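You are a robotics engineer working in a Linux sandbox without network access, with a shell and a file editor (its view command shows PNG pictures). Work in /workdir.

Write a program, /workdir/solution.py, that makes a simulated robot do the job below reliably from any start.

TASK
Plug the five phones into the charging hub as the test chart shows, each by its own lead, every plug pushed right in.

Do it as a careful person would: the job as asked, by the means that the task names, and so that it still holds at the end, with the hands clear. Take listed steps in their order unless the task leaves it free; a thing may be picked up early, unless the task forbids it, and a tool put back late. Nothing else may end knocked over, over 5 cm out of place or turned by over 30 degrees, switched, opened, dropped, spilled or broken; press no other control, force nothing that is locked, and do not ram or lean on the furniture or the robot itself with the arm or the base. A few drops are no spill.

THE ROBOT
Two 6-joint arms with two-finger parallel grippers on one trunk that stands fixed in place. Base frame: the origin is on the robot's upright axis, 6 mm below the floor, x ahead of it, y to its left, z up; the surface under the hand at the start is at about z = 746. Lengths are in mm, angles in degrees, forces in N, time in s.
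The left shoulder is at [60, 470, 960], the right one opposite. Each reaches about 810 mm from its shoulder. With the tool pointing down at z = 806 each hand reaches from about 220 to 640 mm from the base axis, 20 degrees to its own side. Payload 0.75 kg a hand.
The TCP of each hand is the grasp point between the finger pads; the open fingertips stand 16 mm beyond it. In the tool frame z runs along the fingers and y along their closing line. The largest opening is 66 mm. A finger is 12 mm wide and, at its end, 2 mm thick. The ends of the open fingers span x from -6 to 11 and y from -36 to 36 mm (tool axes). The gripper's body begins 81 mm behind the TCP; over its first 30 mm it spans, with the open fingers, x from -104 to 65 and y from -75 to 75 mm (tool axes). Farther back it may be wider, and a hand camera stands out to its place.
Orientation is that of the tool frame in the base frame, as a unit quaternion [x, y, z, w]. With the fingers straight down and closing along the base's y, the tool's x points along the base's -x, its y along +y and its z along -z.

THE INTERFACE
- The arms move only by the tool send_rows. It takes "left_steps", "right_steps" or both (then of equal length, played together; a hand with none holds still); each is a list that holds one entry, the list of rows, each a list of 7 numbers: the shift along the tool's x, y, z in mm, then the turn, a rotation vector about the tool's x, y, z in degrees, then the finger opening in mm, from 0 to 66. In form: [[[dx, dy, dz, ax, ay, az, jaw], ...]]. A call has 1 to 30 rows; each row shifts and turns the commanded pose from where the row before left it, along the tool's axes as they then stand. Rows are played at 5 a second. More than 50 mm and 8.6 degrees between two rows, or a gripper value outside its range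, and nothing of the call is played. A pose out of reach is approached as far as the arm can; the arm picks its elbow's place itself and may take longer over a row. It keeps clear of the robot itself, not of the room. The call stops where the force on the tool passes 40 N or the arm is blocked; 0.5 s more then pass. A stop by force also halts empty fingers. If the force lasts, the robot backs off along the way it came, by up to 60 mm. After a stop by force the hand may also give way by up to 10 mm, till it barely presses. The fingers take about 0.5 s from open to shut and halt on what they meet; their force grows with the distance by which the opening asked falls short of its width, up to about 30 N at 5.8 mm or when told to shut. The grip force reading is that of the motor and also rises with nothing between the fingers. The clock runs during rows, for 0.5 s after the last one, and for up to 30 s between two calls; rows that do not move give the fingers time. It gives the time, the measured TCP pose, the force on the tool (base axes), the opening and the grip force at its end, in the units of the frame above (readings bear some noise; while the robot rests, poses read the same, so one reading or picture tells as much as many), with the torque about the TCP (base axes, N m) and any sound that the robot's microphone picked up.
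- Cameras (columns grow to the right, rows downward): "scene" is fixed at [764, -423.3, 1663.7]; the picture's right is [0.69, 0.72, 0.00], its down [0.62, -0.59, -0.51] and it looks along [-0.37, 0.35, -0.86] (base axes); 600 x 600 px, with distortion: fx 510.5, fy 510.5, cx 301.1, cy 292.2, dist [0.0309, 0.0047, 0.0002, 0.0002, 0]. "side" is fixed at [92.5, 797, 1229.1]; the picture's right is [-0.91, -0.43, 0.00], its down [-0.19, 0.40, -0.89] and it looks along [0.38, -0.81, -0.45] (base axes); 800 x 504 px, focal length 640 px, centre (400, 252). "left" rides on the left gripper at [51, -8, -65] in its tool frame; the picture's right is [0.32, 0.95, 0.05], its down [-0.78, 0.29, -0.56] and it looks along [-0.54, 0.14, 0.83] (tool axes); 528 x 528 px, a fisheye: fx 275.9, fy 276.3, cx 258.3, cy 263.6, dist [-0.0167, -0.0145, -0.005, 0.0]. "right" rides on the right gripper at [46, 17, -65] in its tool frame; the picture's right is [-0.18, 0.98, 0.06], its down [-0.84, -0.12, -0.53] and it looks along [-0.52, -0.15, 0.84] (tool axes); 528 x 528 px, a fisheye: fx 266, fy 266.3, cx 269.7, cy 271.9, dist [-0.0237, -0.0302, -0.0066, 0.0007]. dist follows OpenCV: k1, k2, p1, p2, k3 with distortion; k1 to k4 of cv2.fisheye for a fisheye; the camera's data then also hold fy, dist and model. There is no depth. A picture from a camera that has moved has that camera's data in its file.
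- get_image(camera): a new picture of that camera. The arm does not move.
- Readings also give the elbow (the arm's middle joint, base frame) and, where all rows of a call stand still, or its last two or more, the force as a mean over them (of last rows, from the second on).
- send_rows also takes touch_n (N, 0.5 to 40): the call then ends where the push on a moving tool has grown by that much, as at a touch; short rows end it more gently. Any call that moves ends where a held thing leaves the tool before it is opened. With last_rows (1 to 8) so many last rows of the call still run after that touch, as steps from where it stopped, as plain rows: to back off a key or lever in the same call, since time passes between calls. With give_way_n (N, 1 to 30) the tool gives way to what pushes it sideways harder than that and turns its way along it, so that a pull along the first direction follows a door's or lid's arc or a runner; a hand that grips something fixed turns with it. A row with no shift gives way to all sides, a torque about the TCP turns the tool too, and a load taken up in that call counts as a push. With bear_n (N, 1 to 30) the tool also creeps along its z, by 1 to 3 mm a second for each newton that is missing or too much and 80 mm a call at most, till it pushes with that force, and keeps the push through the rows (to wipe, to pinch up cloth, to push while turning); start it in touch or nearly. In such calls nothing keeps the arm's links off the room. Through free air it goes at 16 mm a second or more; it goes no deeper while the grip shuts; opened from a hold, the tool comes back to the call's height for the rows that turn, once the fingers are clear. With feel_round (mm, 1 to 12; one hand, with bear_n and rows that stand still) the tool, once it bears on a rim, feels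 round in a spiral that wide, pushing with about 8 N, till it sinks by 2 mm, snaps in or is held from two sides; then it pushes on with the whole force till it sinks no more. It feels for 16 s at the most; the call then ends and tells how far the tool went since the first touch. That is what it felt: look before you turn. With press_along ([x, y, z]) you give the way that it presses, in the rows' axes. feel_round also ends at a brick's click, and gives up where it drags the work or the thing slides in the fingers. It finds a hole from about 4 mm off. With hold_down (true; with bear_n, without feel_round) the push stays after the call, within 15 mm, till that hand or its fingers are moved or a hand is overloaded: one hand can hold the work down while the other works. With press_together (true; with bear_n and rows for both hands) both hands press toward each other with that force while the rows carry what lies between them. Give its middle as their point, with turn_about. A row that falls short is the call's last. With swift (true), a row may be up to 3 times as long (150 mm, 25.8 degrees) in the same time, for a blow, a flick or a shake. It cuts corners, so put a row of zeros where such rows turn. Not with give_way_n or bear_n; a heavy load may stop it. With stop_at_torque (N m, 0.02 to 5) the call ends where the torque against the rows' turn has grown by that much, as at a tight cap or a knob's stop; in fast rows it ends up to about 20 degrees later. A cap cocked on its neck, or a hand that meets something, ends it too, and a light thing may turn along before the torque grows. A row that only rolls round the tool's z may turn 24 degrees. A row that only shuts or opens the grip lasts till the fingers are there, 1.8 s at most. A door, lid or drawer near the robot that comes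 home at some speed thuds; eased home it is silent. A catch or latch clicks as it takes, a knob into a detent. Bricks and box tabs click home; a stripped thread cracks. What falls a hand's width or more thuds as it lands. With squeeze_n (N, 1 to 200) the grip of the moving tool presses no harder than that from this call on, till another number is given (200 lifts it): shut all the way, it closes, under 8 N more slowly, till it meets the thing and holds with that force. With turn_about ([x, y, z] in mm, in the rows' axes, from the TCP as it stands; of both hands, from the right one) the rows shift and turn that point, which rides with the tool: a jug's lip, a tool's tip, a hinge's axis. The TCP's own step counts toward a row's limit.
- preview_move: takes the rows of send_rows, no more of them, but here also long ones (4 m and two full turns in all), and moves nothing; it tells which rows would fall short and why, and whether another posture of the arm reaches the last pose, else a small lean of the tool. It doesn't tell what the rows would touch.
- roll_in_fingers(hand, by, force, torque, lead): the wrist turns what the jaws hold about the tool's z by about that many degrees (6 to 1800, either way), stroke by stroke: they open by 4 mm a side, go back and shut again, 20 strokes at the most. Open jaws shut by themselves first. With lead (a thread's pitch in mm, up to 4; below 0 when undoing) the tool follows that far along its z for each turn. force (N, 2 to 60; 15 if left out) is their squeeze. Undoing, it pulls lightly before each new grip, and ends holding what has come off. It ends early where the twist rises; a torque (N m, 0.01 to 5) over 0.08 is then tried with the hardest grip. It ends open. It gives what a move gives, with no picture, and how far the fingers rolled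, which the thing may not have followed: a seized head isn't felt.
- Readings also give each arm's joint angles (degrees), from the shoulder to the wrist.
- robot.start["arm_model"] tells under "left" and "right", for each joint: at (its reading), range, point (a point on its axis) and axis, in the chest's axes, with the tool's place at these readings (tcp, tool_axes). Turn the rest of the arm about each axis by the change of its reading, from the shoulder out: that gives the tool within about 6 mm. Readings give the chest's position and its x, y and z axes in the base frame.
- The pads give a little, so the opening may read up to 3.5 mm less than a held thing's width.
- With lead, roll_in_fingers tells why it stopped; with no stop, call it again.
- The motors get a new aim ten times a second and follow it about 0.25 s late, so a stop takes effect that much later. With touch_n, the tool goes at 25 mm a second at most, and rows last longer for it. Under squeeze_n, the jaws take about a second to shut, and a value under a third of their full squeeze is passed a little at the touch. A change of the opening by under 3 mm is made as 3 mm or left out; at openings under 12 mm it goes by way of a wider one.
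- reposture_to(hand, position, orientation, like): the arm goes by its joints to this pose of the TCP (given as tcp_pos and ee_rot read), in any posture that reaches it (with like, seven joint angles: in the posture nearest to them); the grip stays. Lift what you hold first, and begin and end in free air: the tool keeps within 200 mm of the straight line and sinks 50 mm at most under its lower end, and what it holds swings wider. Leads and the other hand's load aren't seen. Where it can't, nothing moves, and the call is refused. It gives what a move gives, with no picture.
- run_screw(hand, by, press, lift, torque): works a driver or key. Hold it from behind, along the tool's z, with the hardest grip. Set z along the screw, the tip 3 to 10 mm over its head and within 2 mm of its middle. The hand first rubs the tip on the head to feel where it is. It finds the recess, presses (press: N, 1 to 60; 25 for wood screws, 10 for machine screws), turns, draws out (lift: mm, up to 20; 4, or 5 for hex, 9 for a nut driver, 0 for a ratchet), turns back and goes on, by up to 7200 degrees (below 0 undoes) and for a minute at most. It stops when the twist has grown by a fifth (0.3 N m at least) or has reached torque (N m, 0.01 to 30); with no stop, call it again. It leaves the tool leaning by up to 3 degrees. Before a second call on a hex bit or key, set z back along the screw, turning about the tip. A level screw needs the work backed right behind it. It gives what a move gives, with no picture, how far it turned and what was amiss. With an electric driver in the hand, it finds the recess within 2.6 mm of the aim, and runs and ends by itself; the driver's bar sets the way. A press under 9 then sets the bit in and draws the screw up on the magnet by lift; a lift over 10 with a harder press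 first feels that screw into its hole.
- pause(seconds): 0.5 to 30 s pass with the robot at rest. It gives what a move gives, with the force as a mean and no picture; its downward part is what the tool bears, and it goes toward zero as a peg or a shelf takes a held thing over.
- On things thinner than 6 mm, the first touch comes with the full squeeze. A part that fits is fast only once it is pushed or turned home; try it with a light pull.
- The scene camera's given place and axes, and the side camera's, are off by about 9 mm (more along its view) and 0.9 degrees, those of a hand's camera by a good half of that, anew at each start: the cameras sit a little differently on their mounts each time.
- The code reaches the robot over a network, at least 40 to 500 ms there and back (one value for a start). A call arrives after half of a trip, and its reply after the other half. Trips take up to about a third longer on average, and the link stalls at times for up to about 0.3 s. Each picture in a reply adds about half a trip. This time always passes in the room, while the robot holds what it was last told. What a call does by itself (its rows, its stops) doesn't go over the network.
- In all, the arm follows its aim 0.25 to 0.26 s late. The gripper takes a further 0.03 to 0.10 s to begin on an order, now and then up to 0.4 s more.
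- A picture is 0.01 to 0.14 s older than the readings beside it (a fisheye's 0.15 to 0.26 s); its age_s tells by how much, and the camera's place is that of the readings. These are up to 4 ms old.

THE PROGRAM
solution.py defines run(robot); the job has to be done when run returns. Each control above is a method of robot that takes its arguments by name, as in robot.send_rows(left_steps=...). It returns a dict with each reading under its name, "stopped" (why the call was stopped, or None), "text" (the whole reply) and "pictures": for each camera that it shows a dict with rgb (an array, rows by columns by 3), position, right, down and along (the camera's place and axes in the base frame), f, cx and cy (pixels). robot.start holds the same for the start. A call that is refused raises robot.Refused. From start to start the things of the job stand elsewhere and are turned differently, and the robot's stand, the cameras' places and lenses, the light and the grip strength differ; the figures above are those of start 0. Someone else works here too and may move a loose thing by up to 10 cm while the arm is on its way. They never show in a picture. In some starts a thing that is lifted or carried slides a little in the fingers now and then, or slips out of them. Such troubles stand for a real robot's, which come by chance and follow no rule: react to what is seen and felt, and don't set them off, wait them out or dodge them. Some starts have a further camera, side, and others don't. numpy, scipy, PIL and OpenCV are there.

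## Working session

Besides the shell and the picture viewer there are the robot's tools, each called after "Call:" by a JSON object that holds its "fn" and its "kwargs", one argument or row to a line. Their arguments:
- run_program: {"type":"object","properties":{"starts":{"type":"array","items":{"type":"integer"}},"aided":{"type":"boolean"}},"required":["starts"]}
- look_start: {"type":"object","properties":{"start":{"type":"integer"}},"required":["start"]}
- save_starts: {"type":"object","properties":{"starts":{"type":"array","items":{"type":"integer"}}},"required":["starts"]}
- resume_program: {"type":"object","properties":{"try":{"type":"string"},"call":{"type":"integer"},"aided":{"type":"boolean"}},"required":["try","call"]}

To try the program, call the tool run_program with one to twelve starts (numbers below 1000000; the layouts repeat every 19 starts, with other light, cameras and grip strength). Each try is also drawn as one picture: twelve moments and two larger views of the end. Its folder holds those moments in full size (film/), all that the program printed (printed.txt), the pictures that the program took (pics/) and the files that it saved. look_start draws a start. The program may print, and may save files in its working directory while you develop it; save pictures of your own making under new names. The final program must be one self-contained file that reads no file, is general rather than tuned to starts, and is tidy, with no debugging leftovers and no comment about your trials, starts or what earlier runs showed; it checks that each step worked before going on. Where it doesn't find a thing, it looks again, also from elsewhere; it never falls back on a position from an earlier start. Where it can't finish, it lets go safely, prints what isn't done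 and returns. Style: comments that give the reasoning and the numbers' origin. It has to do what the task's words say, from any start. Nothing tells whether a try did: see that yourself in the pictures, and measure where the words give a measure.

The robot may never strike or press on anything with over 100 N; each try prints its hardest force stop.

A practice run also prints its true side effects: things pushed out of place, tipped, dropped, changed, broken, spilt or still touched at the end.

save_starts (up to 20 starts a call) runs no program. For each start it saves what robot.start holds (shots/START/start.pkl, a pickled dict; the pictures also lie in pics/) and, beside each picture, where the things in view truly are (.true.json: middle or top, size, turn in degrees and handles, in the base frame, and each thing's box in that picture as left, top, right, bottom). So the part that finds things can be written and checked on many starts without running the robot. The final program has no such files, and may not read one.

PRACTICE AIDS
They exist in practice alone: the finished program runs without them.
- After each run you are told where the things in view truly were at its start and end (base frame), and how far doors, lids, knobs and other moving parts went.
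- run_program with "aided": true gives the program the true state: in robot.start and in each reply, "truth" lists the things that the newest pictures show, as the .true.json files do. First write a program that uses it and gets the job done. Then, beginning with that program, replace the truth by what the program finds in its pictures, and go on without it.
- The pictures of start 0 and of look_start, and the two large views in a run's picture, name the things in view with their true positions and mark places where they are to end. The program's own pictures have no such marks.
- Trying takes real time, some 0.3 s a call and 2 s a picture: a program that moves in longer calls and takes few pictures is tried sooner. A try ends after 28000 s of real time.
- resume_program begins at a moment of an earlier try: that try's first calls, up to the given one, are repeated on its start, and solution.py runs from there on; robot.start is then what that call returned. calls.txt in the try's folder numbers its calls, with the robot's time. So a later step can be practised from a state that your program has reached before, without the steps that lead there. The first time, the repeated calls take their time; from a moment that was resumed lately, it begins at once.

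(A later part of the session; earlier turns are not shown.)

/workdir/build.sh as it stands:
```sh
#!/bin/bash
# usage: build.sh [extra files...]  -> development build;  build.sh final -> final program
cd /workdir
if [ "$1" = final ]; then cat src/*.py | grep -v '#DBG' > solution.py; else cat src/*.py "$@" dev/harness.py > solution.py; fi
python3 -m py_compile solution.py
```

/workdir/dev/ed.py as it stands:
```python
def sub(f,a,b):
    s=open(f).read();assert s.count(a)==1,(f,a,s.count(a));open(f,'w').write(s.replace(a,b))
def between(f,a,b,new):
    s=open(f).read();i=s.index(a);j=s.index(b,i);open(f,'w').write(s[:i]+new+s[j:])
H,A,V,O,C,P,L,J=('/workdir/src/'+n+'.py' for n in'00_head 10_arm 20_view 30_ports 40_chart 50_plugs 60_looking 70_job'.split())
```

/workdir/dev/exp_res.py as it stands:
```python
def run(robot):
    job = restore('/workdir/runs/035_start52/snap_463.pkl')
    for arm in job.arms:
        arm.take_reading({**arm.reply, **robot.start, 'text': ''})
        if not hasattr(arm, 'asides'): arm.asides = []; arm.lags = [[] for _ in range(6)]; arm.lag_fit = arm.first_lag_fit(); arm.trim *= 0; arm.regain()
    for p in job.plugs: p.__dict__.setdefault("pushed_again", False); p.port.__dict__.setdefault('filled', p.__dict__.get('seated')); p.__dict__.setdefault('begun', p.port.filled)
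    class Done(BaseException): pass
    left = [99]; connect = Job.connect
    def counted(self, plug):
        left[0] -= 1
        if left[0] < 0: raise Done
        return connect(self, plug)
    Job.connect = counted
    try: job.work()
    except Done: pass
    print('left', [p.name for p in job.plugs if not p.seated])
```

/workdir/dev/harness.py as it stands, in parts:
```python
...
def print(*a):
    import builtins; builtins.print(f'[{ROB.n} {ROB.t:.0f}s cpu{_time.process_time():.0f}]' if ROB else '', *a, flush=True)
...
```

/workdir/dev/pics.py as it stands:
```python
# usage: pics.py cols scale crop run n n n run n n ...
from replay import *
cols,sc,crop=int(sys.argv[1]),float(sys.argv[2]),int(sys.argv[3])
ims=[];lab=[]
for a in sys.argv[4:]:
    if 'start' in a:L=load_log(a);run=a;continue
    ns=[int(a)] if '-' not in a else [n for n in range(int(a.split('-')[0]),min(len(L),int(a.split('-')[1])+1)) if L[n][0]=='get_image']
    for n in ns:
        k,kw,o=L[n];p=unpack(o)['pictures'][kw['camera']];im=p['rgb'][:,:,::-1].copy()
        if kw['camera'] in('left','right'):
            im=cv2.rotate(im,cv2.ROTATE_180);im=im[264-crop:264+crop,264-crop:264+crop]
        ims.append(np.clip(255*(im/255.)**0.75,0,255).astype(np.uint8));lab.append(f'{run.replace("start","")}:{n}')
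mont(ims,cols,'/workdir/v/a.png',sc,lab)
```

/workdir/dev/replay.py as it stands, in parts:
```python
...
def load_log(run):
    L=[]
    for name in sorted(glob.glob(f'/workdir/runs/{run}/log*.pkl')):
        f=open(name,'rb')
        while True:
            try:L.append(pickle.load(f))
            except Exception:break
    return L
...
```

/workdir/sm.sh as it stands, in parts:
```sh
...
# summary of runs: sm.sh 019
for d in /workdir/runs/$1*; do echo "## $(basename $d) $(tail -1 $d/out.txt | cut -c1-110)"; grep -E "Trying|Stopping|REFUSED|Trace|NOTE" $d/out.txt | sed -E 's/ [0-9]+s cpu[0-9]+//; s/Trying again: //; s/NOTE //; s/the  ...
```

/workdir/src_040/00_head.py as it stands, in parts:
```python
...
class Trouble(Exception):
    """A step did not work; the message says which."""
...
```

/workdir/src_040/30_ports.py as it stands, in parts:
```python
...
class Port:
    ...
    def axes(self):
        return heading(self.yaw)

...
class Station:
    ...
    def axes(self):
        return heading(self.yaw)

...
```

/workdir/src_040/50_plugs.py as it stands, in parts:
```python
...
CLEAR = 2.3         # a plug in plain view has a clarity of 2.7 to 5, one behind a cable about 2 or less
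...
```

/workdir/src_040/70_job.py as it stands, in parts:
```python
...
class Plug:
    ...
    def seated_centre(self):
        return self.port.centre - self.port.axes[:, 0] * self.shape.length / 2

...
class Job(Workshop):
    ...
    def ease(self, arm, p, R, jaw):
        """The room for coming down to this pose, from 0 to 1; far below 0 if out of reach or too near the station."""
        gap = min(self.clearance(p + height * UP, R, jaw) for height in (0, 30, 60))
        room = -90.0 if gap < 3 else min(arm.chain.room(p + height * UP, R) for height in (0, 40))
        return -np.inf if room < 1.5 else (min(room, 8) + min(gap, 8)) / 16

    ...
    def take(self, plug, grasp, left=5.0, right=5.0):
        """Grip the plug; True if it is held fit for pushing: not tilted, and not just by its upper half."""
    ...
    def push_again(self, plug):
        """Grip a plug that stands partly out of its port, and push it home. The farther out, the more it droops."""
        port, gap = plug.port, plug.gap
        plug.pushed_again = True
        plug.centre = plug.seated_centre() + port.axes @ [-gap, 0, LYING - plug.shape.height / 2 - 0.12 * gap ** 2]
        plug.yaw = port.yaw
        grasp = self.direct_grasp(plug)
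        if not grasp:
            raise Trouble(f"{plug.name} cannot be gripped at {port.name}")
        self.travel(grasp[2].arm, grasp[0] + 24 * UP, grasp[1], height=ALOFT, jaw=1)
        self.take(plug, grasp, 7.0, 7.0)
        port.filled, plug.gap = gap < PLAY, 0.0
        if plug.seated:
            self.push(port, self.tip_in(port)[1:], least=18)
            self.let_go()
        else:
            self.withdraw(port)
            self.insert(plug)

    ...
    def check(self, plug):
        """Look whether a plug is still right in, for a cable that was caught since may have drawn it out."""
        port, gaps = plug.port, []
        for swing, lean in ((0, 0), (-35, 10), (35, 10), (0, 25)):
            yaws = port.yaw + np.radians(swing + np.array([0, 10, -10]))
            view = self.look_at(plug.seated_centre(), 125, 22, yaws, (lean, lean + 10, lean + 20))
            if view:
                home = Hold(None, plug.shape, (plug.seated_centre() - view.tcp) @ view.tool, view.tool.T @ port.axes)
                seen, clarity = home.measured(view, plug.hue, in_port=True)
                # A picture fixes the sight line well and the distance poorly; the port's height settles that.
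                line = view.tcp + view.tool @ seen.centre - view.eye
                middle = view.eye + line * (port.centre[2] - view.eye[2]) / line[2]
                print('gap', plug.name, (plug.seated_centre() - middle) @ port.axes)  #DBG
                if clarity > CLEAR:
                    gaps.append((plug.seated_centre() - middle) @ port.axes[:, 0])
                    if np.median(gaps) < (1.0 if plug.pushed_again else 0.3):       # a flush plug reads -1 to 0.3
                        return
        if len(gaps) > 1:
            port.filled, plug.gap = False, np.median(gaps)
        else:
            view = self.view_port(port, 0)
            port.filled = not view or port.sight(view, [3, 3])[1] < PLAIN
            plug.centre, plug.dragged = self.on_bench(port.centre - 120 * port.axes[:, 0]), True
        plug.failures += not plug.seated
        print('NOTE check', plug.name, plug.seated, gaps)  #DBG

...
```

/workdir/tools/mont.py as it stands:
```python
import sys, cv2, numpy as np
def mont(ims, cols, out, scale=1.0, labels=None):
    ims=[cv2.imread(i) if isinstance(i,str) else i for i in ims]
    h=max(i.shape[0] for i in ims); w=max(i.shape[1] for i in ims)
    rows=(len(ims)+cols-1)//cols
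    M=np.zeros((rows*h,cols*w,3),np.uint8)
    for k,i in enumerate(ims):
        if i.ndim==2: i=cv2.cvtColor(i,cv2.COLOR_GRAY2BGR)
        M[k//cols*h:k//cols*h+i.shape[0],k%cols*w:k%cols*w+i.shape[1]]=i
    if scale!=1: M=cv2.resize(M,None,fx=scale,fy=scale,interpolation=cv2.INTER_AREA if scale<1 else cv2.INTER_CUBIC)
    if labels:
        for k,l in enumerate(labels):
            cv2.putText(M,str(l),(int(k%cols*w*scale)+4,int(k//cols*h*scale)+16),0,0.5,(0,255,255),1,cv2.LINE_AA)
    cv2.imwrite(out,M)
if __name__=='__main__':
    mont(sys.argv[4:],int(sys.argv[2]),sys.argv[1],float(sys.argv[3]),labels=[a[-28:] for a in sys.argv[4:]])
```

```bash
cd /workdir && sed -n '169,217p;235,254p' runs/040_start710659/out.txt | sed -E 's/ [0-9]+s cpu[0-9]+//; s/ +/ /g' | cut -c1-140; cd dev;  python3 pics.py 4 1.5 130 040_start710659 409-418 437-458 && echo ok
```

```text
[351] ===== the wide grey plug
[355] spot True [(0.79, 0.63, 0.96, 662.0, -232.0, 50), (0.73, 0.87, 0.89, 650.0, -340.0, 72)]
[357] pick right gaps 6.0 6.0 hue [1. 1.] z [ 0.6 -0. -0.8] q [ 15. 54. 66. 36. 37. -58.]
[359] above [ 1.19 -0.63 11.72]
[361] shut [ 0.55 -0.66 0.65] 15.5
[365] fit [4.3, 4.23, 4.23, 4.23] [-0.54 -0.29 0.05] [ 1.5 -2.62 0.59]
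[367] lined [-1.68 0.22 1.2 ]
[369] lined [-2. -0.47 -1.85]
[371] lined [-1.97 -0.63 -0.02]
[372] push 0 [ 1.39 0.14 -0.21] [-3.5 -3.21 2.6 ] 15.5
[373] push 3 [ 2.62 0.28 -0.06] [-5.77 -1.13 2.4 ] 15.5
[374] push 6 [ 3.84 0.36 -0.35] [-8.15 -2.46 1.5 ] 15.5
[375] push 9 [ 5.3 0.25 -0.1 ] [-10.5 -1.08 1.6 ] 15.5
[376] push 12 [ 6.74 0.5 -0.07] [-13.76 0.32 0.3 ] 15.5
[377] push 15 [ 6.97 0.65 -0.22] [-17.29 -2.29 3.3 ] 15.5
[378] ROBOT: ['heard: snap']
[378] push 18 [9.9 0.37 0.11] [-13.06 1.95 -5. ] 15.5
[379] push 21 [10.23 0.66 -0.02] [-21.24 -0.81 -0.3 ] 15.5
[381] letgo [-0.08 -0.69 0.1 ] [ 0.39 -0.51 0.47] [-3.5 -1.3 2.1] [-0.33 -0.27 0.23]
[382] snapshot 382
[382] ===== the slim grey plug
[385] spot True [(0.69, 0.86, 1.02, 628.0, -329.0, -5)]
[387] spot True [(0.7, 0.86, 1.03, 629.0, -329.0, -5)]
[389] pick right gaps 6.0 6.0 hue [0.99 1. ] z [ 0.52 0. -0.86] q [ 18. 43. 85. -28. 27. 47.]
[391] above [ 0.11 -0.42 11.26]
[393] shut [ 2.28 -0.14 0.3 ] 11.2
[396] fit [4.03, 3.85, 3.95, 3.84] [-2.43 0.6 1.4 ] [-1.42 2.08 -0.93]
[398] lined [-1.71 -0.25 0.17]
[399] push 0 [ 1.05 0.7 -0.08] [-7.48 -2.85 4.6 ] 11.2
[400] push 3 [ 1.59 0.95 -0.09] [-10.46 -2.5 4.1 ] 11.2
[401] push 6 [1.79 0.8 0.02] [-9.2 -0.33 2.6 ] 11.2
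[402] push 9 [ 3.79 0.32 -0.26] [-10.24 -0.61 0.3 ] 11.2
[403] ROBOT: ['heard: snap']
[403] push 12 [ 6.09 0.67 -0.13] [-14.04 0.44 1.4 ] 11.2
[404] push 15 [ 6.29 0.85 -0.18] [-22.4 -2.11 3.2 ] 11.2
[406] letgo [-0.18 -0.59 0.18] [-0.48 -0.9 -0.13] [-1.1 -0.9 1.7] [-1.21 -1.08 0.26]
[407] snapshot 407
[407] ===== check
[410] fit [4.06, 4.12, 4.12, 4.12] [0.43 0.61 0.84] [-3.17 0.08 -0.57]
[410] gap the slim grey plug [-0.66 -0.17 0. ]
[412] fit [2.04, 1.95, 1.95, 1.95] [-0.47 0.55 0.97] [-4.47 -0.38 -1.06]
[412] gap the wide grey plug [ 0.18 -0.07 0. ]
[414] fit [2.01, 2.09, 2.09, 2.09] [-7.16 -0.04 -0.38] [-0.52 3.42 -0.91]
[414] gap the wide grey plug [ 7.27 -0.09 0. ]
[416] fit [2.38, 2.46, 2.46, 2.46] [-5.27 0.31 -0.23] [-0.69 7.45 -1.66]
[416] gap the wide grey plug [ 5.35 -0.06 0. ]
[418] fit [4.35, 4.44, 4.44, 4.45] [-5.41 -0.15 0.61] [-3.32 4.13 -1.08]
[418] gap the wide grey plug [5. 0.13 0. ]
[418] NOTE check the wide grey plug False [np.float64(5.349921257834671), np.float64(5.002418220456002)]
[436] ===== the wide grey plug
[440] above [ 1.11 0.19 11.54]
[444] shut [-1.28 -0.54 -1.37] 18.2
[446] push -4 [ 3.42 -1.72 -2.85] [ 1.5 -0.08 3.5 ] 18.2
[447] push -8 [ 2.01 -1.42 -3.1 ] [ 4.6 -0.24 3. ] 18.2
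[449] fit [-0.77, -10.24, 0.38, -10.24] [14.42 2.22 -1.99] [ -5.95 -31.78 -2.44]
[449] Trying again: the wide grey plug cannot be made out between the fingers.
[450] ROBOT: ['heard: pop', 'stopped in row 18 (right hand): the arm was blocked; the commanded pose is now the measured one']
[453] letgo [-0.12 0.21 -0.09] [-0.21 0.3 -0.09] [-0.6 0.6 -0.5] [-0.5 -0.15 -0.76]
[454] Trying again: the right arm was stopped (stopped in row 18 (right hand): the arm was blocked; the commanded pose is now the measured o
[454] snapshot 454
[454] ===== the wide grey plug
[457] spot True [(0.56, 0.53, 1.15, 428.0, -137.0, 10)]
[459] pick right gaps 5.0 6.0 hue [0.5 1. ] z [ 0.52 0. -0.86] q [ 50. 32. 106. -52. 27. 87.]
[461] above [-3.09 -0.48 7.69]
[463] above [ 2.39 -0.53 10.53]
[465] shut [1.5 3.78 0.15] 12.9
[466] ROBOT: ['heard: pop']
[468] NOTE put down the wide grey plug [ 590. -420. 744.58] -50 40 1.0
[472] letgo [-0.02 -0.95 -0.31] [0.88 0.42 0.82] [-0.2 0.5 -0.2] [-1.73 0.05 3.33]
ok
```

View /workdir/v/a.png

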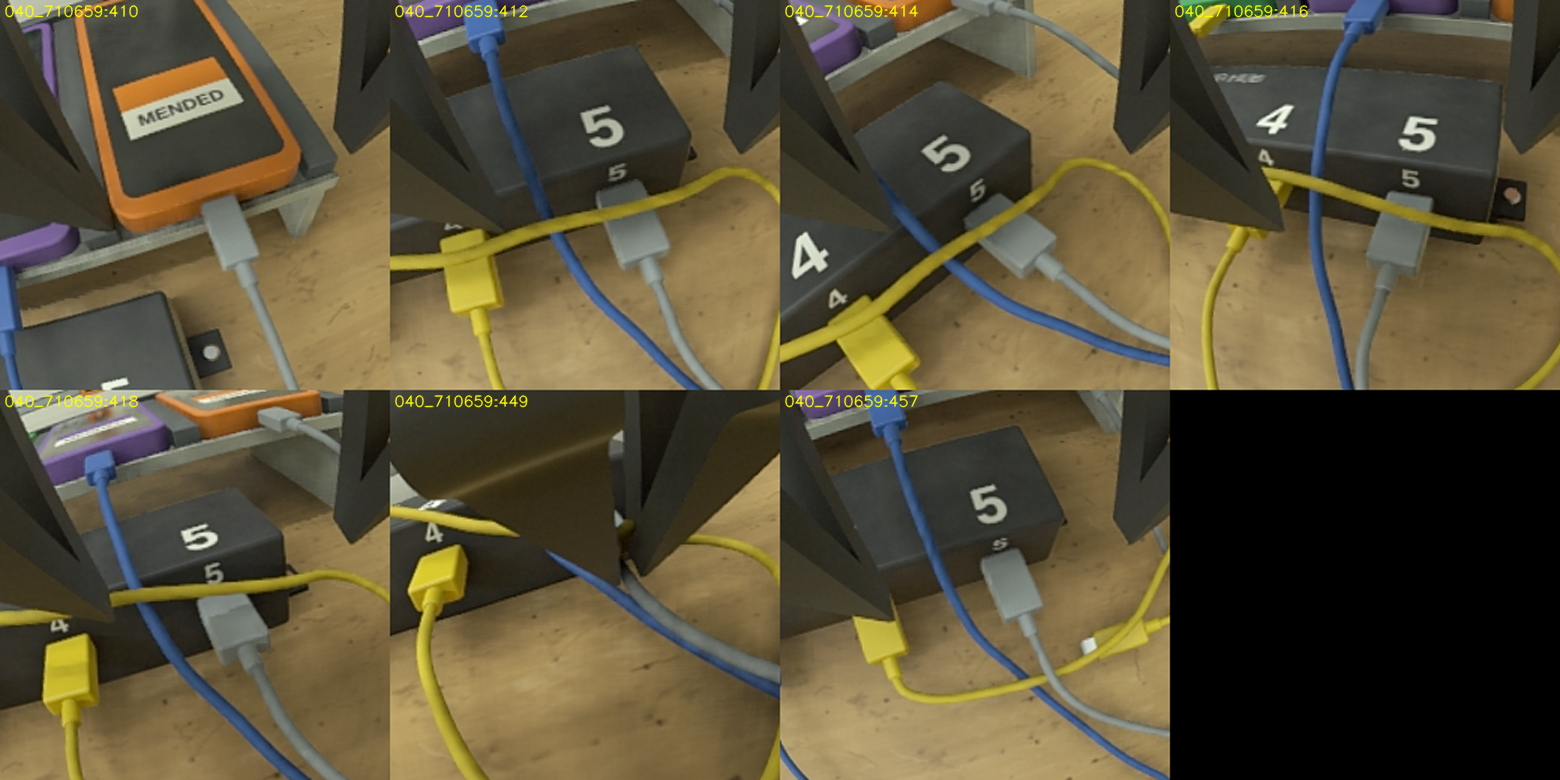

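```bash
cd /workdir && for f in runs/0[1-4]*/out.txt; do if grep -qE "heard: [a-z, ]*pop|NOTE check .* False" $f; then echo "## $(echo $f | cut -d/ -f2): $(grep -E "heard: [a-z, ]*pop|NOTE check .* False" $f | sed -E 's/ [0-9]+s cpu[0-9]+//; s/np.float64//g; s/([0-9]\.[0-9])[0-9]+/\1/g; s/ROBOT.*pop.*/POP/; s/NOTE check the//; s/plug False//; s/[()]//g; s/ +/ /g' | tr '\n' ' ' | cut -c1-220)"; fi; done; grep -h -o "heard: [a-z, ]*" runs/0[23-4]*/out.txt | sort | uniq -c
```

```text
## 026_start33: [448] slim white [7.0, 7.9, 6.5] 
## 028_start33: [7] POP 
## 029_start38: [474] POP [742] slim white [] [898] POP [941] wide white [] [953] wide red [1.1, 1.0, 1.3, 1.9] [970] POP 
## 035_start52: [447] slim blue [1.2, 1.8, 1.3, 1.1] [480] POP 
## 036_start67: [480] slim yellow [1.5, 1.0, 1.1, 1.1] [505] POP 
## 039_start78: [416] slim yellow [0.5, 0.3, 0.0, 0.5] 
## 039_start81: [460] slim grey [0.8, 0.2, 0.8, 1.2] 
## 039_start83: [429] slim blue [0.7, 0.8, 0.8, 0.4] [484] slim red [0.3, 1.0, 0.4, 0.9] 
## 040_start710659: [418] wide grey [5.3, 5.0] [450] POP [466] POP [521] wide yellow [0.7, 1.1, 0.5, 1.4] [535] slim yellow [] 
      8 heard: pop
    849 heard: snap
      1 heard: thud
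```

```bash
cd /workdir && cat dev/harness.py | head -70; cat res.sh
```

```text
# ---- development harness
import pickle as _pk, sys as _sys, time as _time, types as _types, traceback as _tb, os as _os
np.set_printoptions(suppress=True, linewidth=200, precision=2)
_mod = _types.ModuleType('sol'); _sys.modules['sol'] = _mod
for _k, _v in list(globals().items()):
    if isinstance(_v, type) and _v.__module__ == __name__: _v.__module__ = 'sol'; setattr(_mod, _k, _v)
class _Rob:
    def __init__(s, r):
        s.r = r; s.start = r.start; s.Refused = r.Refused; s.f = open('log.pkl', 'wb'); _pk.dump(('start', {}, dict(r.start)), s.f); s.n = 0; s.t = 0; s.truth = {t['name']: t for t in r.start.get('truth') or []}
    def __getattr__(s, k):
        def call(**kw):
            s.n += 1
            try: o = getattr(s.r, k)(**kw)
            except s.Refused as e:
                print('REFUSED', k, e); _pk.dump((k, kw, str(e)), s.f); raise
            s.t = o.get('time_s', s.t)
            for t in o.get('truth') or []: s.truth[t['name']] = t
            ex = [l for l in o['text'].split('\n') if not l.startswith(('time_s', 'left_', 'right_', 'chest', 'left joints', 'right joints', 'head pan', 'taken', 'stops so far'))]
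            if ex and k != 'preview_move': print('   ROBOT:', ex)
            o2 = dict(o); o2['pictures'] = {c: {a: b for a, b in p.items() if a != 'rgb'} for c, p in o['pictures'].items()}
            for c, p in o['pictures'].items(): o2['pictures'][c]['png'] = cv2.imencode('.png', p['rgb'], [cv2.IMWRITE_PNG_COMPRESSION, 1])[1]
            _pk.dump((k, kw, o2), s.f); s.f.flush()
            if s.f.tell() > 3e7: s.f = open(f'log_{s.n:05d}.pkl', 'wb')
            return o
        return call
ROB = None
def print(*a):
    import builtins; builtins.print(f'[{ROB.n} {ROB.t:.0f}s cpu{_time.process_time():.0f}]' if ROB else '', *a, flush=True)
class _P(_pk.Pickler):
    def persistent_id(s, o): return 'rob' if o is ROB else None
    def reducer_override(s, o):
        if isinstance(o, np.ndarray) and o.dtype == np.uint8 and o.shape[:2] == (528, 528):
            return cv2.imdecode, (cv2.imencode('.png', o)[1], -1)
        return NotImplemented
class _U(_pk.Unpickler):
    def persistent_load(s, i): return ROB
def snapshot(o):
    with open(f'snap_{ROB.n}.pkl', 'wb') as f: _P(f).dump(o)
    print('snapshot', ROB.n)
def restore(p): return _U(open(p, 'rb')).load()
_run = run
def run(robot):
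    global ROB
    _sys.stdout = open('out.txt', 'w', buffering=1); ROB = _Rob(robot)
    try: _run(ROB)
    except BaseException: print(_tb.format_exc()); _sys.stderr.write('CRASH ' + _tb.format_exc()[-300:])
_measured = Hold.measured
def _logged(self, view, *a, **k):
    out = _measured(self, view, *a, **k)
    with open('fits.pkl', 'ab') as f:
        _P(f).dump(dict(n=ROB.n, shape=self.shape, centre=self.centre, axes=self.axes, args=a, out=(out[0].centre, out[0].axes, out[1]), q=view.q, side=view.side, by=_sys._getframe(1).f_code.co_name))
    return out
Hold.measured = _logged
#!/bin/bash
# usage: res.sh run call [plugs to attempt]  -> builds a solution that resumes from that snapshot
cat > /workdir/dev/exp_res.py <<EOT
def run(robot):
    job = restore('/workdir/runs/$1/snap_$2.pkl')
    for arm in job.arms:
        arm.take_reading({**arm.reply, **robot.start, 'text': ''})
        if not hasattr(arm, 'asides'): arm.asides = []; arm.lags = [[] for _ in range(6)]; arm.lag_fit = arm.first_lag_fit(); arm.trim *= 0; arm.regain()
    for p in job.plugs: p.__dict__.setdefault("pushed_again", False); p.port.__dict__.setdefault('filled', p.__dict__.get('seated')); p.__dict__.setdefault('begun', p.port.filled)
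    class Done(BaseException): pass
    left = [${3:-99}]; connect = Job.connect
    def counted(self, plug):
        left[0] -= 1
        if left[0] < 0: raise Done
        return connect(self, plug)
    Job.connect = counted
    try: job.work()
    except Done: pass
    print('left', [p.name for p in job.plugs if not p.seated])
EOT
/workdir/build.sh dev/exp_res.py
```

```bash
cd /workdir && grep -A32 "===== the slim white" runs/026_start33/out.txt | grep -E "=====|push|ROBOT|letgo" | sed -E 's/ [0-9]+s cpu[0-9]+//; s/ +/ /g' | cut -c1-110 | head -16; grep -c snap.\] runs/026_start33/out.txt; head -12 runs/028_start33/out.txt | cut -c1-130; grep -il pop runs/026_start33/*.txt; cd dev; python3 - <<'E'
from replay import *
L=load_log('026_start33')
for n,(k,kw,o) in enumerate(L):
    if isinstance(o,dict) and 'heard' in o.get('text',''): print(n,k,[l for l in o['text'].split('\n') if 'heard' in l])
E
```

```text
[109] ===== the slim white plug
[128] push 0 [-0.25 -0.1 0.44] [-6.22 4.33 2.3 ] 11.0
[129] push 3 [0.76 0.09 0.35] [-9.1 3.76 2.7 ] 11.0
[130] push 6 [ 1.54 -0.09 0.23] [-9.88 2.94 1.4 ] 11.0
[131] push 9 [2.66 0.06 0.21] [-13.67 2.33 3.7 ] 11.0
[132] push 12 [2.98 0.04 0.24] [-15.15 1.79 1.2 ] 11.0
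[133] ROBOT: ['heard: snap']
[133] push 15 [ 6.15 -0.23 0.39] [-16.58 2.86 0.4 ] 11.0
[134] push 18 [ 6.23 -0.29 0.33] [-20.89 3.24 0.6 ] 11.0
[137] ===== the wide white plug
[154] push 0 [-0.2 -0.37 0.07] [-3.75 5.6 2.6 ] 13.9
[155] push 3 [ 0.79 -0.28 0.22] [-6.51 4.03 3.5 ] 13.9
[156] push 6 [ 1.6 -0.13 -0.04] [-8.38 2.88 1.8 ] 13.9
[157] push 9 [ 3.6 -0.17 0.12] [-9.44 1.45 2. ] 13.9
[158] ROBOT: ['heard: snap']
[158] push 12 [7.04 0.07 0.11] [-9.76 2.05 0.1 ] 13.9
10
[0 0s cpu1] snapshot 0
[0 0s cpu1] ===== the slim white plug
[3 989s cpu1]    above [-0.13  0.47 11.01]
[5 993s cpu1]    shut [ 0.23 -0.19 -1.39] 11.4
[7 998s cpu1]    ROBOT: ['heard: pop']
[8 998s cpu2] fit [3.58, 4.0, 4.0, 3.66] [0.42 0.11 0.03] [ -1.48 -20.99  -0.09]
[10 1005s cpu2]    lined [-1.81 -0.24 -0.13]
[11 1006s cpu2]    push 0 [-0.44 -1.19 -0.12] [-6.74  5.02  2.8 ] 11.2
[12 1008s cpu2]    push 3 [-0.31 -1.31 -0.13] [-9.43  4.55  2.6 ] 11.2
[13 1009s cpu2]    push 6 [-0.32 -1.33 -0.24] [-12.28   2.77   2.2 ] 11.2
[14 1012s cpu2]    push 9 [-0.11 -1.69 -0.33] [-13.01   0.05   2.7 ] 11.2
[15 1015s cpu2]    push 12 [ 0.1  -1.55 -0.91] [-19.65   1.47   1.9 ] 11.2
```

```bash
cd /workdir/dev && python3 - <<'E'
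from ed import *
sub(J,"return -np.inf if room < 1.5 else","return -np.inf if room < 2 else")
sub(J,"""        self.take(plug, grasp, 7.0, 7.0)
""","""        if not self.take(plug, grasp, 7.0, 7.0):
            raise Trouble(f"a cable may be caught in the grip on {plug.name}")
""")
sub(J,"""                print('gap', plug.name, (plug.seated_centre() - middle) @ port.axes)  #DBG
                if clarity > CLEAR:
                    gaps.append((plug.seated_centre() - middle) @ port.axes[:, 0])
""","""                tail = middle - view.tool @ seen.axes[:, 0] * plug.shape.length / 2
                back, aside, _ = (port.centre - tail) @ port.axes
                print('gap', plug.name, np.array([back - plug.shape.length, aside, 0]))  #DBG
                if clarity > CLEAR:
                    # A cocked plug pivots on a front corner, so its nose comes out by a quarter of the tail's swing.
                    gaps.append(max(back - plug.shape.length, abs(aside) / 4))
""")
sub(J,"# a flush plug reads -1 to 0.3","# a flush plug reads up to 0.3")
E
cd .. && ./res.sh 040_start949441 428 && echo built
```

```text
built
```

Call:
{"fn": "resume_program", "kwargs": {
  "try": "040_start949441",
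  "call": 428
}}

```text
start 949441: the program ran to its end; ended at 1008 s after 95 calls; force stops 0; side effects: none; picture: runs/041_start949441/film.png
truly, at the start (base frame, mm): red test lead middle [549.0, 294.0, 750.0]; wide red plug middle [675.0, 305.0, 752.0], turned -56.0 degrees; slim red plug middle [665.0, 264.0, 751.0], turned -119.0 degrees; white test lead middle [353.0, 297.0, 750.0]; wide white plug middle [489.0, 337.0, 752.0], turned -93.0 degrees; slim white plug middle [460.0, 207.0, 751.0], turned -112.0 degrees; blue test lead middle [334.0, -150.0, 752.0]; wide blue plug middle [470.0, -176.0, 753.0], turned -104.0 degrees; slim blue plug middle [429.0, -177.0, 751.0], turned -57.0 degrees; yellow test lead middle [361.0, 464.0, 750.0]; wide yellow plug middle [435.0, 541.0, 752.0], turned -85.0 degrees; slim yellow plug middle [512.0, 457.0, 751.0], turned -109.0 degrees; grey test lead middle [502.0, -253.0, 750.0]; wide grey plug middle [598.0, -227.0, 752.0], turned -122.0 degrees; slim grey plug middle [640.0, -303.0, 751.0], turned -117.0 degrees; purple phone middle [582.0, -58.0, 818.0], turned -88.0 degrees
truly, at the end (base frame, mm): red test lead middle [360.0, 83.0, 771.0]; wide red plug middle [428.0, 136.0, 772.0], turned -89.0 degrees; slim red plug middle [493.0, 111.0, 817.0], turned -88.0 degrees; white test lead middle [350.0, 127.0, 784.0]; wide white plug middle [429.0, 80.0, 772.0], turned -88.0 degrees; slim white plug middle [490.0, 198.0, 818.0], turned -88.0 degrees; blue test lead middle [370.0, -43.0, 770.0]; wide blue plug middle [431.0, 24.0, 772.0], turned -88.0 degrees; slim blue plug middle [497.0, -60.0, 818.0], turned -88.0 degrees; yellow test lead middle [363.0, 42.0, 778.0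]; wide yellow plug middle [432.0, -31.0, 772.0], turned -89.0 degrees; slim yellow plug middle [495.0, 26.0, 818.0], turned -89.0 degrees; grey test lead middle [411.0, -58.0, 773.0]; wide grey plug middle [433.0, -88.0, 772.0], turned -87.0 degrees; slim grey plug middle [500.0, -146.0, 817.0], turned -89.0 degrees; pink phone middle [575.0, 200.0, 818.0], turned -88.0 degrees
```

```bash
cd /workdir && grep -E "=====|NOTE|slim grey|push|Trying" runs/041_start949441/out.txt | sed -E 's/ [0-9]+s cpu[0-9]+//; s/ +/ /g; s/np.float64//g; s/([0-9]\.[0-9][0-9])[0-9]+/\1/g' | cut -c1-110 | tail -18; ./build.sh; cat src/20_view.py
```

```text
[21] push 12 [8.51 0.85 0.03] [-10.08 -4.95 5.2 ] 15.4
[22] push 15 [8.54 1.05 0.17] [-20.02 8.11 1.4 ] 15.4
[25] ===== check
[29] gap the slim grey plug [ 0.13 -3. 0. ]
[31] gap the slim grey plug [ 0.11 -2.95 0. ]
[33] gap the slim grey plug [ 0.74 -2.63 0. ]
[35] gap the slim grey plug [-1.02 -1.16 0. ]
[35] NOTE check the slim grey plug False [(0.75), (0.73), (0.74), (0.28)]
[57] ===== the slim grey plug
[64] push 0 [ 5.41 -0.93 -0.09] [1.67 1.94 4.8 ] 11.5
[65] push 3 [ 6.02 -0.81 -0.06] [-2.56 1.09 1.7 ] 11.5
[66] push 6 [ 6.11 -0.82 -0.08] [-5.5 0. 1.8] 11.5
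[67] push 9 [ 6.32 -0.55 -0.06] [-9.67 1.05 2.2 ] 11.5
[68] push 12 [ 7.16 -0.33 -0.1 ] [-9.64 1.95 0.9 ] 11.5
[69] push 15 [ 7.24 -0.6 -0.15] [-16.82 -0.19 2.1 ] 11.5
[70] push 18 [ 7.58 -0.13 -0.28] [-19.51 0.01 4.5 ] 11.5
[73] ===== check
[76] gap the slim grey plug [-0.48 -0.11 0. ]
# ---------------------------------------------------------------- pictures and self-calibration

def picture_pose(picture):
    axes = np.array([picture["right"], picture["down"], picture["along"]], float).T
    return np.array(picture["position"], float), Rotation.from_matrix(axes).as_matrix()


class Lens:
    """A hand camera's fisheye."""

    FIELD = 1.02        # radians off the axis that the round picture still covers

    def __init__(self, picture):
        self.given = np.array([picture["f"], picture.get("fy", picture["f"]), picture["cx"], picture["cy"]], float)
        self.k = np.array(picture["dist"], float)
        self.size = picture["rgb"].shape[1::-1]
        self.angles = np.linspace(0, 1.3, 1300)
        self.radii = self.bend(self.angles)
        self.wood = self.white = None       # how this camera shows the bench and white things
        self.correct(np.zeros(3))
        columns, rows = np.meshgrid(np.arange(self.size[0]), np.arange(self.size[1]))
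        self.pixels = np.stack([columns, rows], -1).astype(np.float32)
        inside = (np.linalg.norm(self.pixels - self.c, axis=-1) < 0.505 * self.size[0])
        self.inside = inside & (self.rays(self.pixels)[..., 2] > np.cos(self.FIELD))

    def correct(self, errors):
        self.f, self.c = self.given[:2] * (1 + errors[0]), self.given[2:] + errors[1:]

    def bend(self, angle):
        a2, k = angle * angle, self.k
        return angle * (1 + a2 * (k[0] + a2 * (k[1] + a2 * (k[2] + a2 * k[3]))))

    def project(self, points):
        across = np.hypot(points[..., 0], points[..., 1]) + 1e-9
        angle = np.arctan2(across, points[..., 2])
        radius = np.where(angle < 1.3, self.bend(angle), 3.0)       # far off the picture where the model ends
        return points[..., :2] * (radius / across)[..., None] * self.f + self.c

    def rays(self, pixels):
        flat = (pixels - self.c) / self.f
        radius = np.hypot(flat[..., 0], flat[..., 1]) + 1e-12
        angle = np.interp(radius, self.radii, self.angles)
        return np.concatenate([flat * (np.sin(angle) / radius)[..., None], np.cos(angle)[..., None]], -1)


def chroma(rgb):
    """Colour without brightness: logs of red over green and blue over green."""
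    logs = np.log(rgb + 12.0)
    return np.stack([logs[..., 0] - logs[..., 1], logs[..., 2] - logs[..., 1]], -1)


class View:
    """A picture from a hand, with the joint angles at which it was taken."""

    def __init__(self, arm, picture):
        self.chain, self.lens, self.side = arm.chain, arm.lens, arm.side
        self.rgb, self.width = np.asarray(picture["rgb"]), arm.width
        # The picture's pose has more digits than the joint readings.
        eye, axes = picture_pose(picture)
        tool = axes @ self.chain.given_mount[1].T
        q = self.chain.solve(eye - tool @ self.chain.given_mount[0], tool, arm.q)
        self.q = arm.q if q is None else q
        self.slack = np.zeros(6)        # what calibration leaves over at this posture, per joint
        self.place()

    def place(self):
        self.tcp, self.tool = self.chain.true_pose(self.q + self.slack)
        shift, axes = self.chain.mount()
        self.eye, self.axes = self.tcp + self.tool @ shift, self.tool @ axes

    def project(self, points):
        return self.lens.project((points - self.eye) @ self.axes)

    def rays(self, pixels):
        return self.lens.rays(pixels) @ self.axes.T

    def on_level(self, pixels, z):
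        rays = self.rays(pixels)
        return self.eye + rays * ((z - self.eye[2]) / np.minimum(rays[..., 2:], -0.02))

    def sample(self, image, points):
        return cv2.remap(image, self.project(points).astype(np.float32), None, cv2.INTER_LINEAR)

    def unblocked(self, margin=4):
        """Mask of the pixels that show the room and not the hand's own fingers."""
        mask = self.lens.inside.astype(np.uint8)
        eye, axes = self.chain.mount()
        shares = np.linspace(0, 1, 12)[:, None, None]
        for sense in (1, -1):
            corners = ((FINGER + [0, self.width / 2, 0]) * [1, sense, 1] - eye) @ axes
            flat = corners[:, :2] / np.maximum(corners[:, 2:], 1.0)
            hull = cv2.convexHull(flat.astype(np.float32))[:, 0]
            hull = unit(np.c_[hull, np.ones(len(hull))])
            outline = (hull + shares * (np.roll(hull, -1, 0) - hull)).transpose(1, 0, 2).reshape(-1, 3)
            cv2.fillPoly(mask, [self.lens.project(outline).round().astype(np.int32)], 0)
        return cv2.erode(mask, np.ones((2 * margin + 1,) * 2))

    def shows(self, point, margin=4):
        return bool(self.sample(self.unblocked(margin), point[None, None])[0, 0])

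    def bare_wood(self):
        """Mask of the pixels that have the bench's colour."""
        rgb = blur(self.rgb.astype(np.float32), 1.5)
        tint, level = chroma(self.lens.wood), self.lens.wood[1]
        off = (chroma(rgb) - tint) / [0.16, 0.12 + 0.25 * abs(tint[1])]
        mask = ((off ** 2).sum(-1) < 1) & (rgb[..., 1] > 0.4 * level) & self.lens.inside
        mask = cv2.morphologyEx(mask.astype(np.uint8), cv2.MORPH_CLOSE, np.ones((2, 2)))
        return cv2.erode(mask, np.ones((7, 7)))


class Bench:
    """Calibrates both arms and cameras on the grain of the bench top.

    A speck seen from two places must come out at one spot of one level plane. Thousands of such matches fix
    the joints' zeros, the cameras' mounts and the bench's height, which takes the readings' errors from
    several degrees down to about a pixel.
    """

    SLACK = np.radians([0.03, 0.03, 0.04, 0.05, 0.05, 0.06])        # scatter of single postures about the fit

    def __init__(self, arms):
        self.chains = [arm.chain for arm in arms]
        self.z = self.first_z = 742.0       # the task's figure, good to about a centimetre; fitted below
        self.views, self.matches = [], {}

    def learn_wood(self, views):
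        """The bench's colour for one camera: the median of what lies on the strip below the hands."""
        found = []
        for view in views:
            spots = view.on_level(view.lens.pixels[::4, ::4], self.z)
            rgb = view.rgb[::4, ::4].astype(np.float32)
            near = np.linalg.norm(spots - view.eye, axis=-1) < 1.4 * (view.eye[2] - self.z)
            found.append(rgb[near & (spots[..., 0] > 260) & view.lens.inside[::4, ::4] & (rgb[..., 0] > 60)])
        found = np.concatenate(found)
        views[0].lens.wood = np.median(found / (found[:, 1:2] + 1), 0) * np.median(found[:, 1] + 1)

    @staticmethod
    def learn_white(views):
        """White for one camera: its palest pixels short of glare, which are paper, labels and numbers."""
        rgb = np.concatenate([view.rgb[::2, ::2].reshape(-1, 3) for view in views])
        rgb = rgb[rgb.max(1) < 250]
        views[0].lens.white = np.median(rgb[rgb.min(1) >= np.percentile(rgb.min(1), 99.7)], 0)

    def add(self, view):
        view.wood = view.bare_wood()
        self.views.append(view)

    def footprint(self, view):
        """Which cells of a 12 mm grid over the bench this view shows as bare wood, and not too obliquely."""
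        x, y = np.meshgrid(np.arange(200, 800, 12.0), np.arange(-620, 620, 12.0))
        spots = np.stack([x, y, np.full_like(x, self.z)], -1)
        steep = np.linalg.norm(spots - view.eye, axis=-1) < 2.2 * (view.eye[2] - self.z)
        return ((view.sample(view.wood, spots) > 0) & steep).ravel().astype(np.float32)

    def match(self, a, b, coarse):
        """Lay view b over view a by way of the bench plane and find what shift is left at the specks."""
        if a.eye[2] < b.eye[2]:
            a, b = b, a                 # work at the resolution of the farther view
        shrink, half, reach = (2, 12, 20) if coarse else (1, 11, 4)
        knots = a.lens.pixels[::4, ::4] + 1.5
        spots = a.on_level(knots, self.z)
        steep = np.ones(knots.shape[:2], bool)
        for view in (a, b):
            steep &= np.linalg.norm(spots - view.eye, axis=-1) < 2.6 * (view.eye[2] - self.z)
        warp = cv2.resize(b.project(spots).astype(np.float32), a.lens.size)
        steep = cv2.resize(steep.astype(np.uint8), a.lens.size)
        closer = (a.eye[2] - self.z) / (b.eye[2] - self.z)
        greys = [np.log(view.rgb[..., :2].sum(-1, dtype=np.float32) + 10) for view in (a, b)]
        greys[1] = cv2.remap(blur(greys[1], 0.4 * closer), warp, None, cv2.INTER_CUBIC)
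        masks = [a.wood * steep, cv2.remap(b.wood, warp, None, cv2.INTER_NEAREST) * steep]
        grain = []
        for k in (0, 1):
            grey, masks[k] = (cv2.resize(image.astype(np.float32), None, fx=1 / shrink, fy=1 / shrink,
                                         interpolation=cv2.INTER_AREA) for image in (greys[k], masks[k]))
            grain.append((masked_blur(grey, masks[k], 0.9) - masked_blur(grey, masks[k], 3.5)) * masks[k])
        usable = (cv2.blur(masks[0] * masks[1], (2 * half + 1,) * 2) > 0.85).astype(np.uint8)
        specks = cv2.goodFeaturesToTrack(grain[0], 50, 0.005, 12 if coarse else 16, mask=usable, blockSize=9)
        if specks is None:
            return
        edge = half + reach
        first, second = (np.pad(image, edge) for image in grain)
        pairs = []
        for x, y in specks[:, 0].astype(int):
            patch = first[y + reach:y + reach + 2 * half + 1, x + reach:x + reach + 2 * half + 1]
            best = peak(cv2.matchTemplate(second[y:y + 2 * edge + 1, x:x + 2 * edge + 1], patch, cv2.TM_CCOEFF_NORMED))
            if best and best[1] > 0.55 and best[2] > 0.03:
                pairs.append([x, y, x + best[0][1] - reach, y + best[0][0] - reach])
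        if len(pairs) < 8:
            return
        pairs = (np.array(pairs) + 0.5) * shrink - 0.5
        here, there = a.on_level(pairs[:, :2], self.z), a.on_level(pairs[:, 2:], self.z)
        _, agree = cv2.findHomography(here[:, :2], there[:, :2], cv2.RANSAC, 0.8 * shrink)
        if agree is not None and agree.sum() >= max(8, 0.4 * len(pairs)):
            agree = agree.ravel() > 0
            self.matches.pop((b, a), None)
            self.matches[a, b] = pairs[agree, :2], b.project(there[agree])

    def link(self, views, partners, coarse=False):
        """Match each of the views with those it overlaps most; the other hand's count double, to tie the arms."""
        cover = np.array([self.footprint(view) for view in self.views])
        done = set()
        for view in views:
            shared = cover @ cover[self.views.index(view)]
            for k, other in enumerate(self.views):
                heights = sorted((view.eye[2] - self.z, other.eye[2] - self.z))
                fresh = other is not view and (other, view) not in done and shared[k] > 12
                shared[k] *= fresh * (heights[0] / heights[1]) ** 2 * (1 if other.side == view.side else 2)
            for k in np.argsort(-shared)[:partners]:
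                if shared[k] > 0:
                    done.add((view, self.views[k]))
                    self.match(view, self.views[k], coarse)

    def spot_slopes(self, view, pixels):
        """Where pixels meet the bench, and how that moves with the camera's place, turn and lens."""
        spots = view.on_level(np.stack([pixels, pixels + [0.01, 0], pixels + [0, 0.01]]), self.z)
        arm = spots[0] - view.eye
        slide = np.zeros((len(pixels), 2, 3))
        slide[:, 0, 0] = slide[:, 1, 1] = 1
        slide[:, :, 2] = -arm[:, :2] / arm[:, 2:]
        per_pixel = (spots[1:, :, :2] - spots[0, :, :2]).transpose(1, 2, 0) / 0.01
        zoom = -per_pixel @ (pixels - view.lens.c)[..., None]
        return spots[0, :, :2], np.concatenate([slide, cross(arm[:, None], slide), zoom, -per_pixel], 2)

    def camera_slopes(self, view):
        """How a view's place, turn and lens move with its arm's errors."""
        slopes = np.zeros((9, len(ERROR_SPREAD)))
        slopes[:6, ZEROS] = view.chain.jacobian(view.q + view.chain.errors[ZEROS], view.eye)
        slopes[:6, FLEX] = slopes[:6, ZEROS] * view.chain.weight(view.q)
        slopes[:3, MOUNT_SHIFT] = slopes[3:6, MOUNT_TURN] = view.tool
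        slopes[:3, BASE_SHIFT] = slopes[6:, LENS] = np.eye(3)
        slopes[:3, BASE_TILT] = cross(np.eye(3)[:2], view.eye - view.chain.points[1]).T
        slopes[3:5, BASE_TILT] = np.eye(2)
        return slopes

    def adjust(self, tolerances):
        """Gauss-Newton on all matches; each tolerance (pixels) is one round's scale for discounting bad ones."""
        size, count = len(ERROR_SPREAD), len(self.views)
        shared = 2 * size + 1
        slot = {view: np.arange(9 * k, 9 * k + 9) for k, view in enumerate(self.views)}
        for tolerance in tolerances:
            H, g, misses = np.zeros((9 * count, 9 * count)), np.zeros(9 * count), []
            for (a, b), (in_a, in_b) in self.matches.items():
                (here, Ja), (there, Jb) = self.spot_slopes(a, in_a), self.spot_slopes(b, in_b)
                miss = here - there
                Ja[:, :, 2] -= miss / (a.eye[2] - self.z)       # a miss is an angle: shrinking the scene is no gain
                pixel = np.linalg.norm(Ja[:, :, 7:], axis=(1, 2)) / np.sqrt(2)
                misses.append(np.linalg.norm(miss, axis=1) / pixel)
                weight = 1 / (1 + (misses[-1] / tolerance) ** 2) / (max(tolerance, 0.35) * pixel) ** 2
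                J = np.concatenate([Ja, -Jb], 2)
                weighted, index = (J * weight[:, None, None]).reshape(-1, 18), np.r_[slot[a], slot[b]]
                H[np.ix_(index, index)] += weighted.T @ J.reshape(-1, 18)
                g[index] += weighted.T @ miss.ravel()
            G = np.zeros((9 * count, shared + 6 * count))
            for k, view in enumerate(self.views):
                first, slopes = self.chains.index(view.chain) * size, self.camera_slopes(view)
                G[slot[view], first:first + size] = slopes
                G[slot[view], shared + 6 * k:shared + 6 * k + 6] = slopes[:, ZEROS]
                G[9 * k + 2, shared - 1] = -1
            slack = np.concatenate([view.slack for view in self.views])
            x = np.r_[self.chains[0].errors, self.chains[1].errors, self.z - self.first_z, slack]
            prior = 1 / np.r_[ERROR_SPREAD ** 2, ERROR_SPREAD ** 2, 15.0 ** 2, np.tile(self.SLACK, count) ** 2 + slack ** 2 / 9]
            H, g = G.T @ H @ G + np.diag(prior), G.T @ g + prior * x
            x -= np.linalg.solve(H, g)
            self.chains[0].errors, self.chains[1].errors = x[:size], x[size:2 * size]
            self.z = self.first_z + x[shared - 1]
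            for view, own in zip(self.views, x[shared:].reshape(-1, 6)):
                view.slack = own
                view.lens.correct(view.chain.errors[LENS])
                view.place()
        return np.median(np.concatenate(misses)) if misses else np.inf

    def calibrate(self):
        """From errors of some degrees: neighbouring views first, as they differ least, then all, then finely."""
        for chain in self.chains:
            own = [view for view in self.views if view.chain is chain]
            for a, b in zip(own, own[1:]):
                self.match(a, b, coarse=True)
        self.adjust([30, 10, 3, 1])
        self.link(self.views, 3, coarse=True)
        self.adjust([30, 10, 3, 1, 0.6])
        self.matches = {}
        self.link(self.views, 4)
        return self.adjust([2, 0.6, 0.3, 0.3])
```

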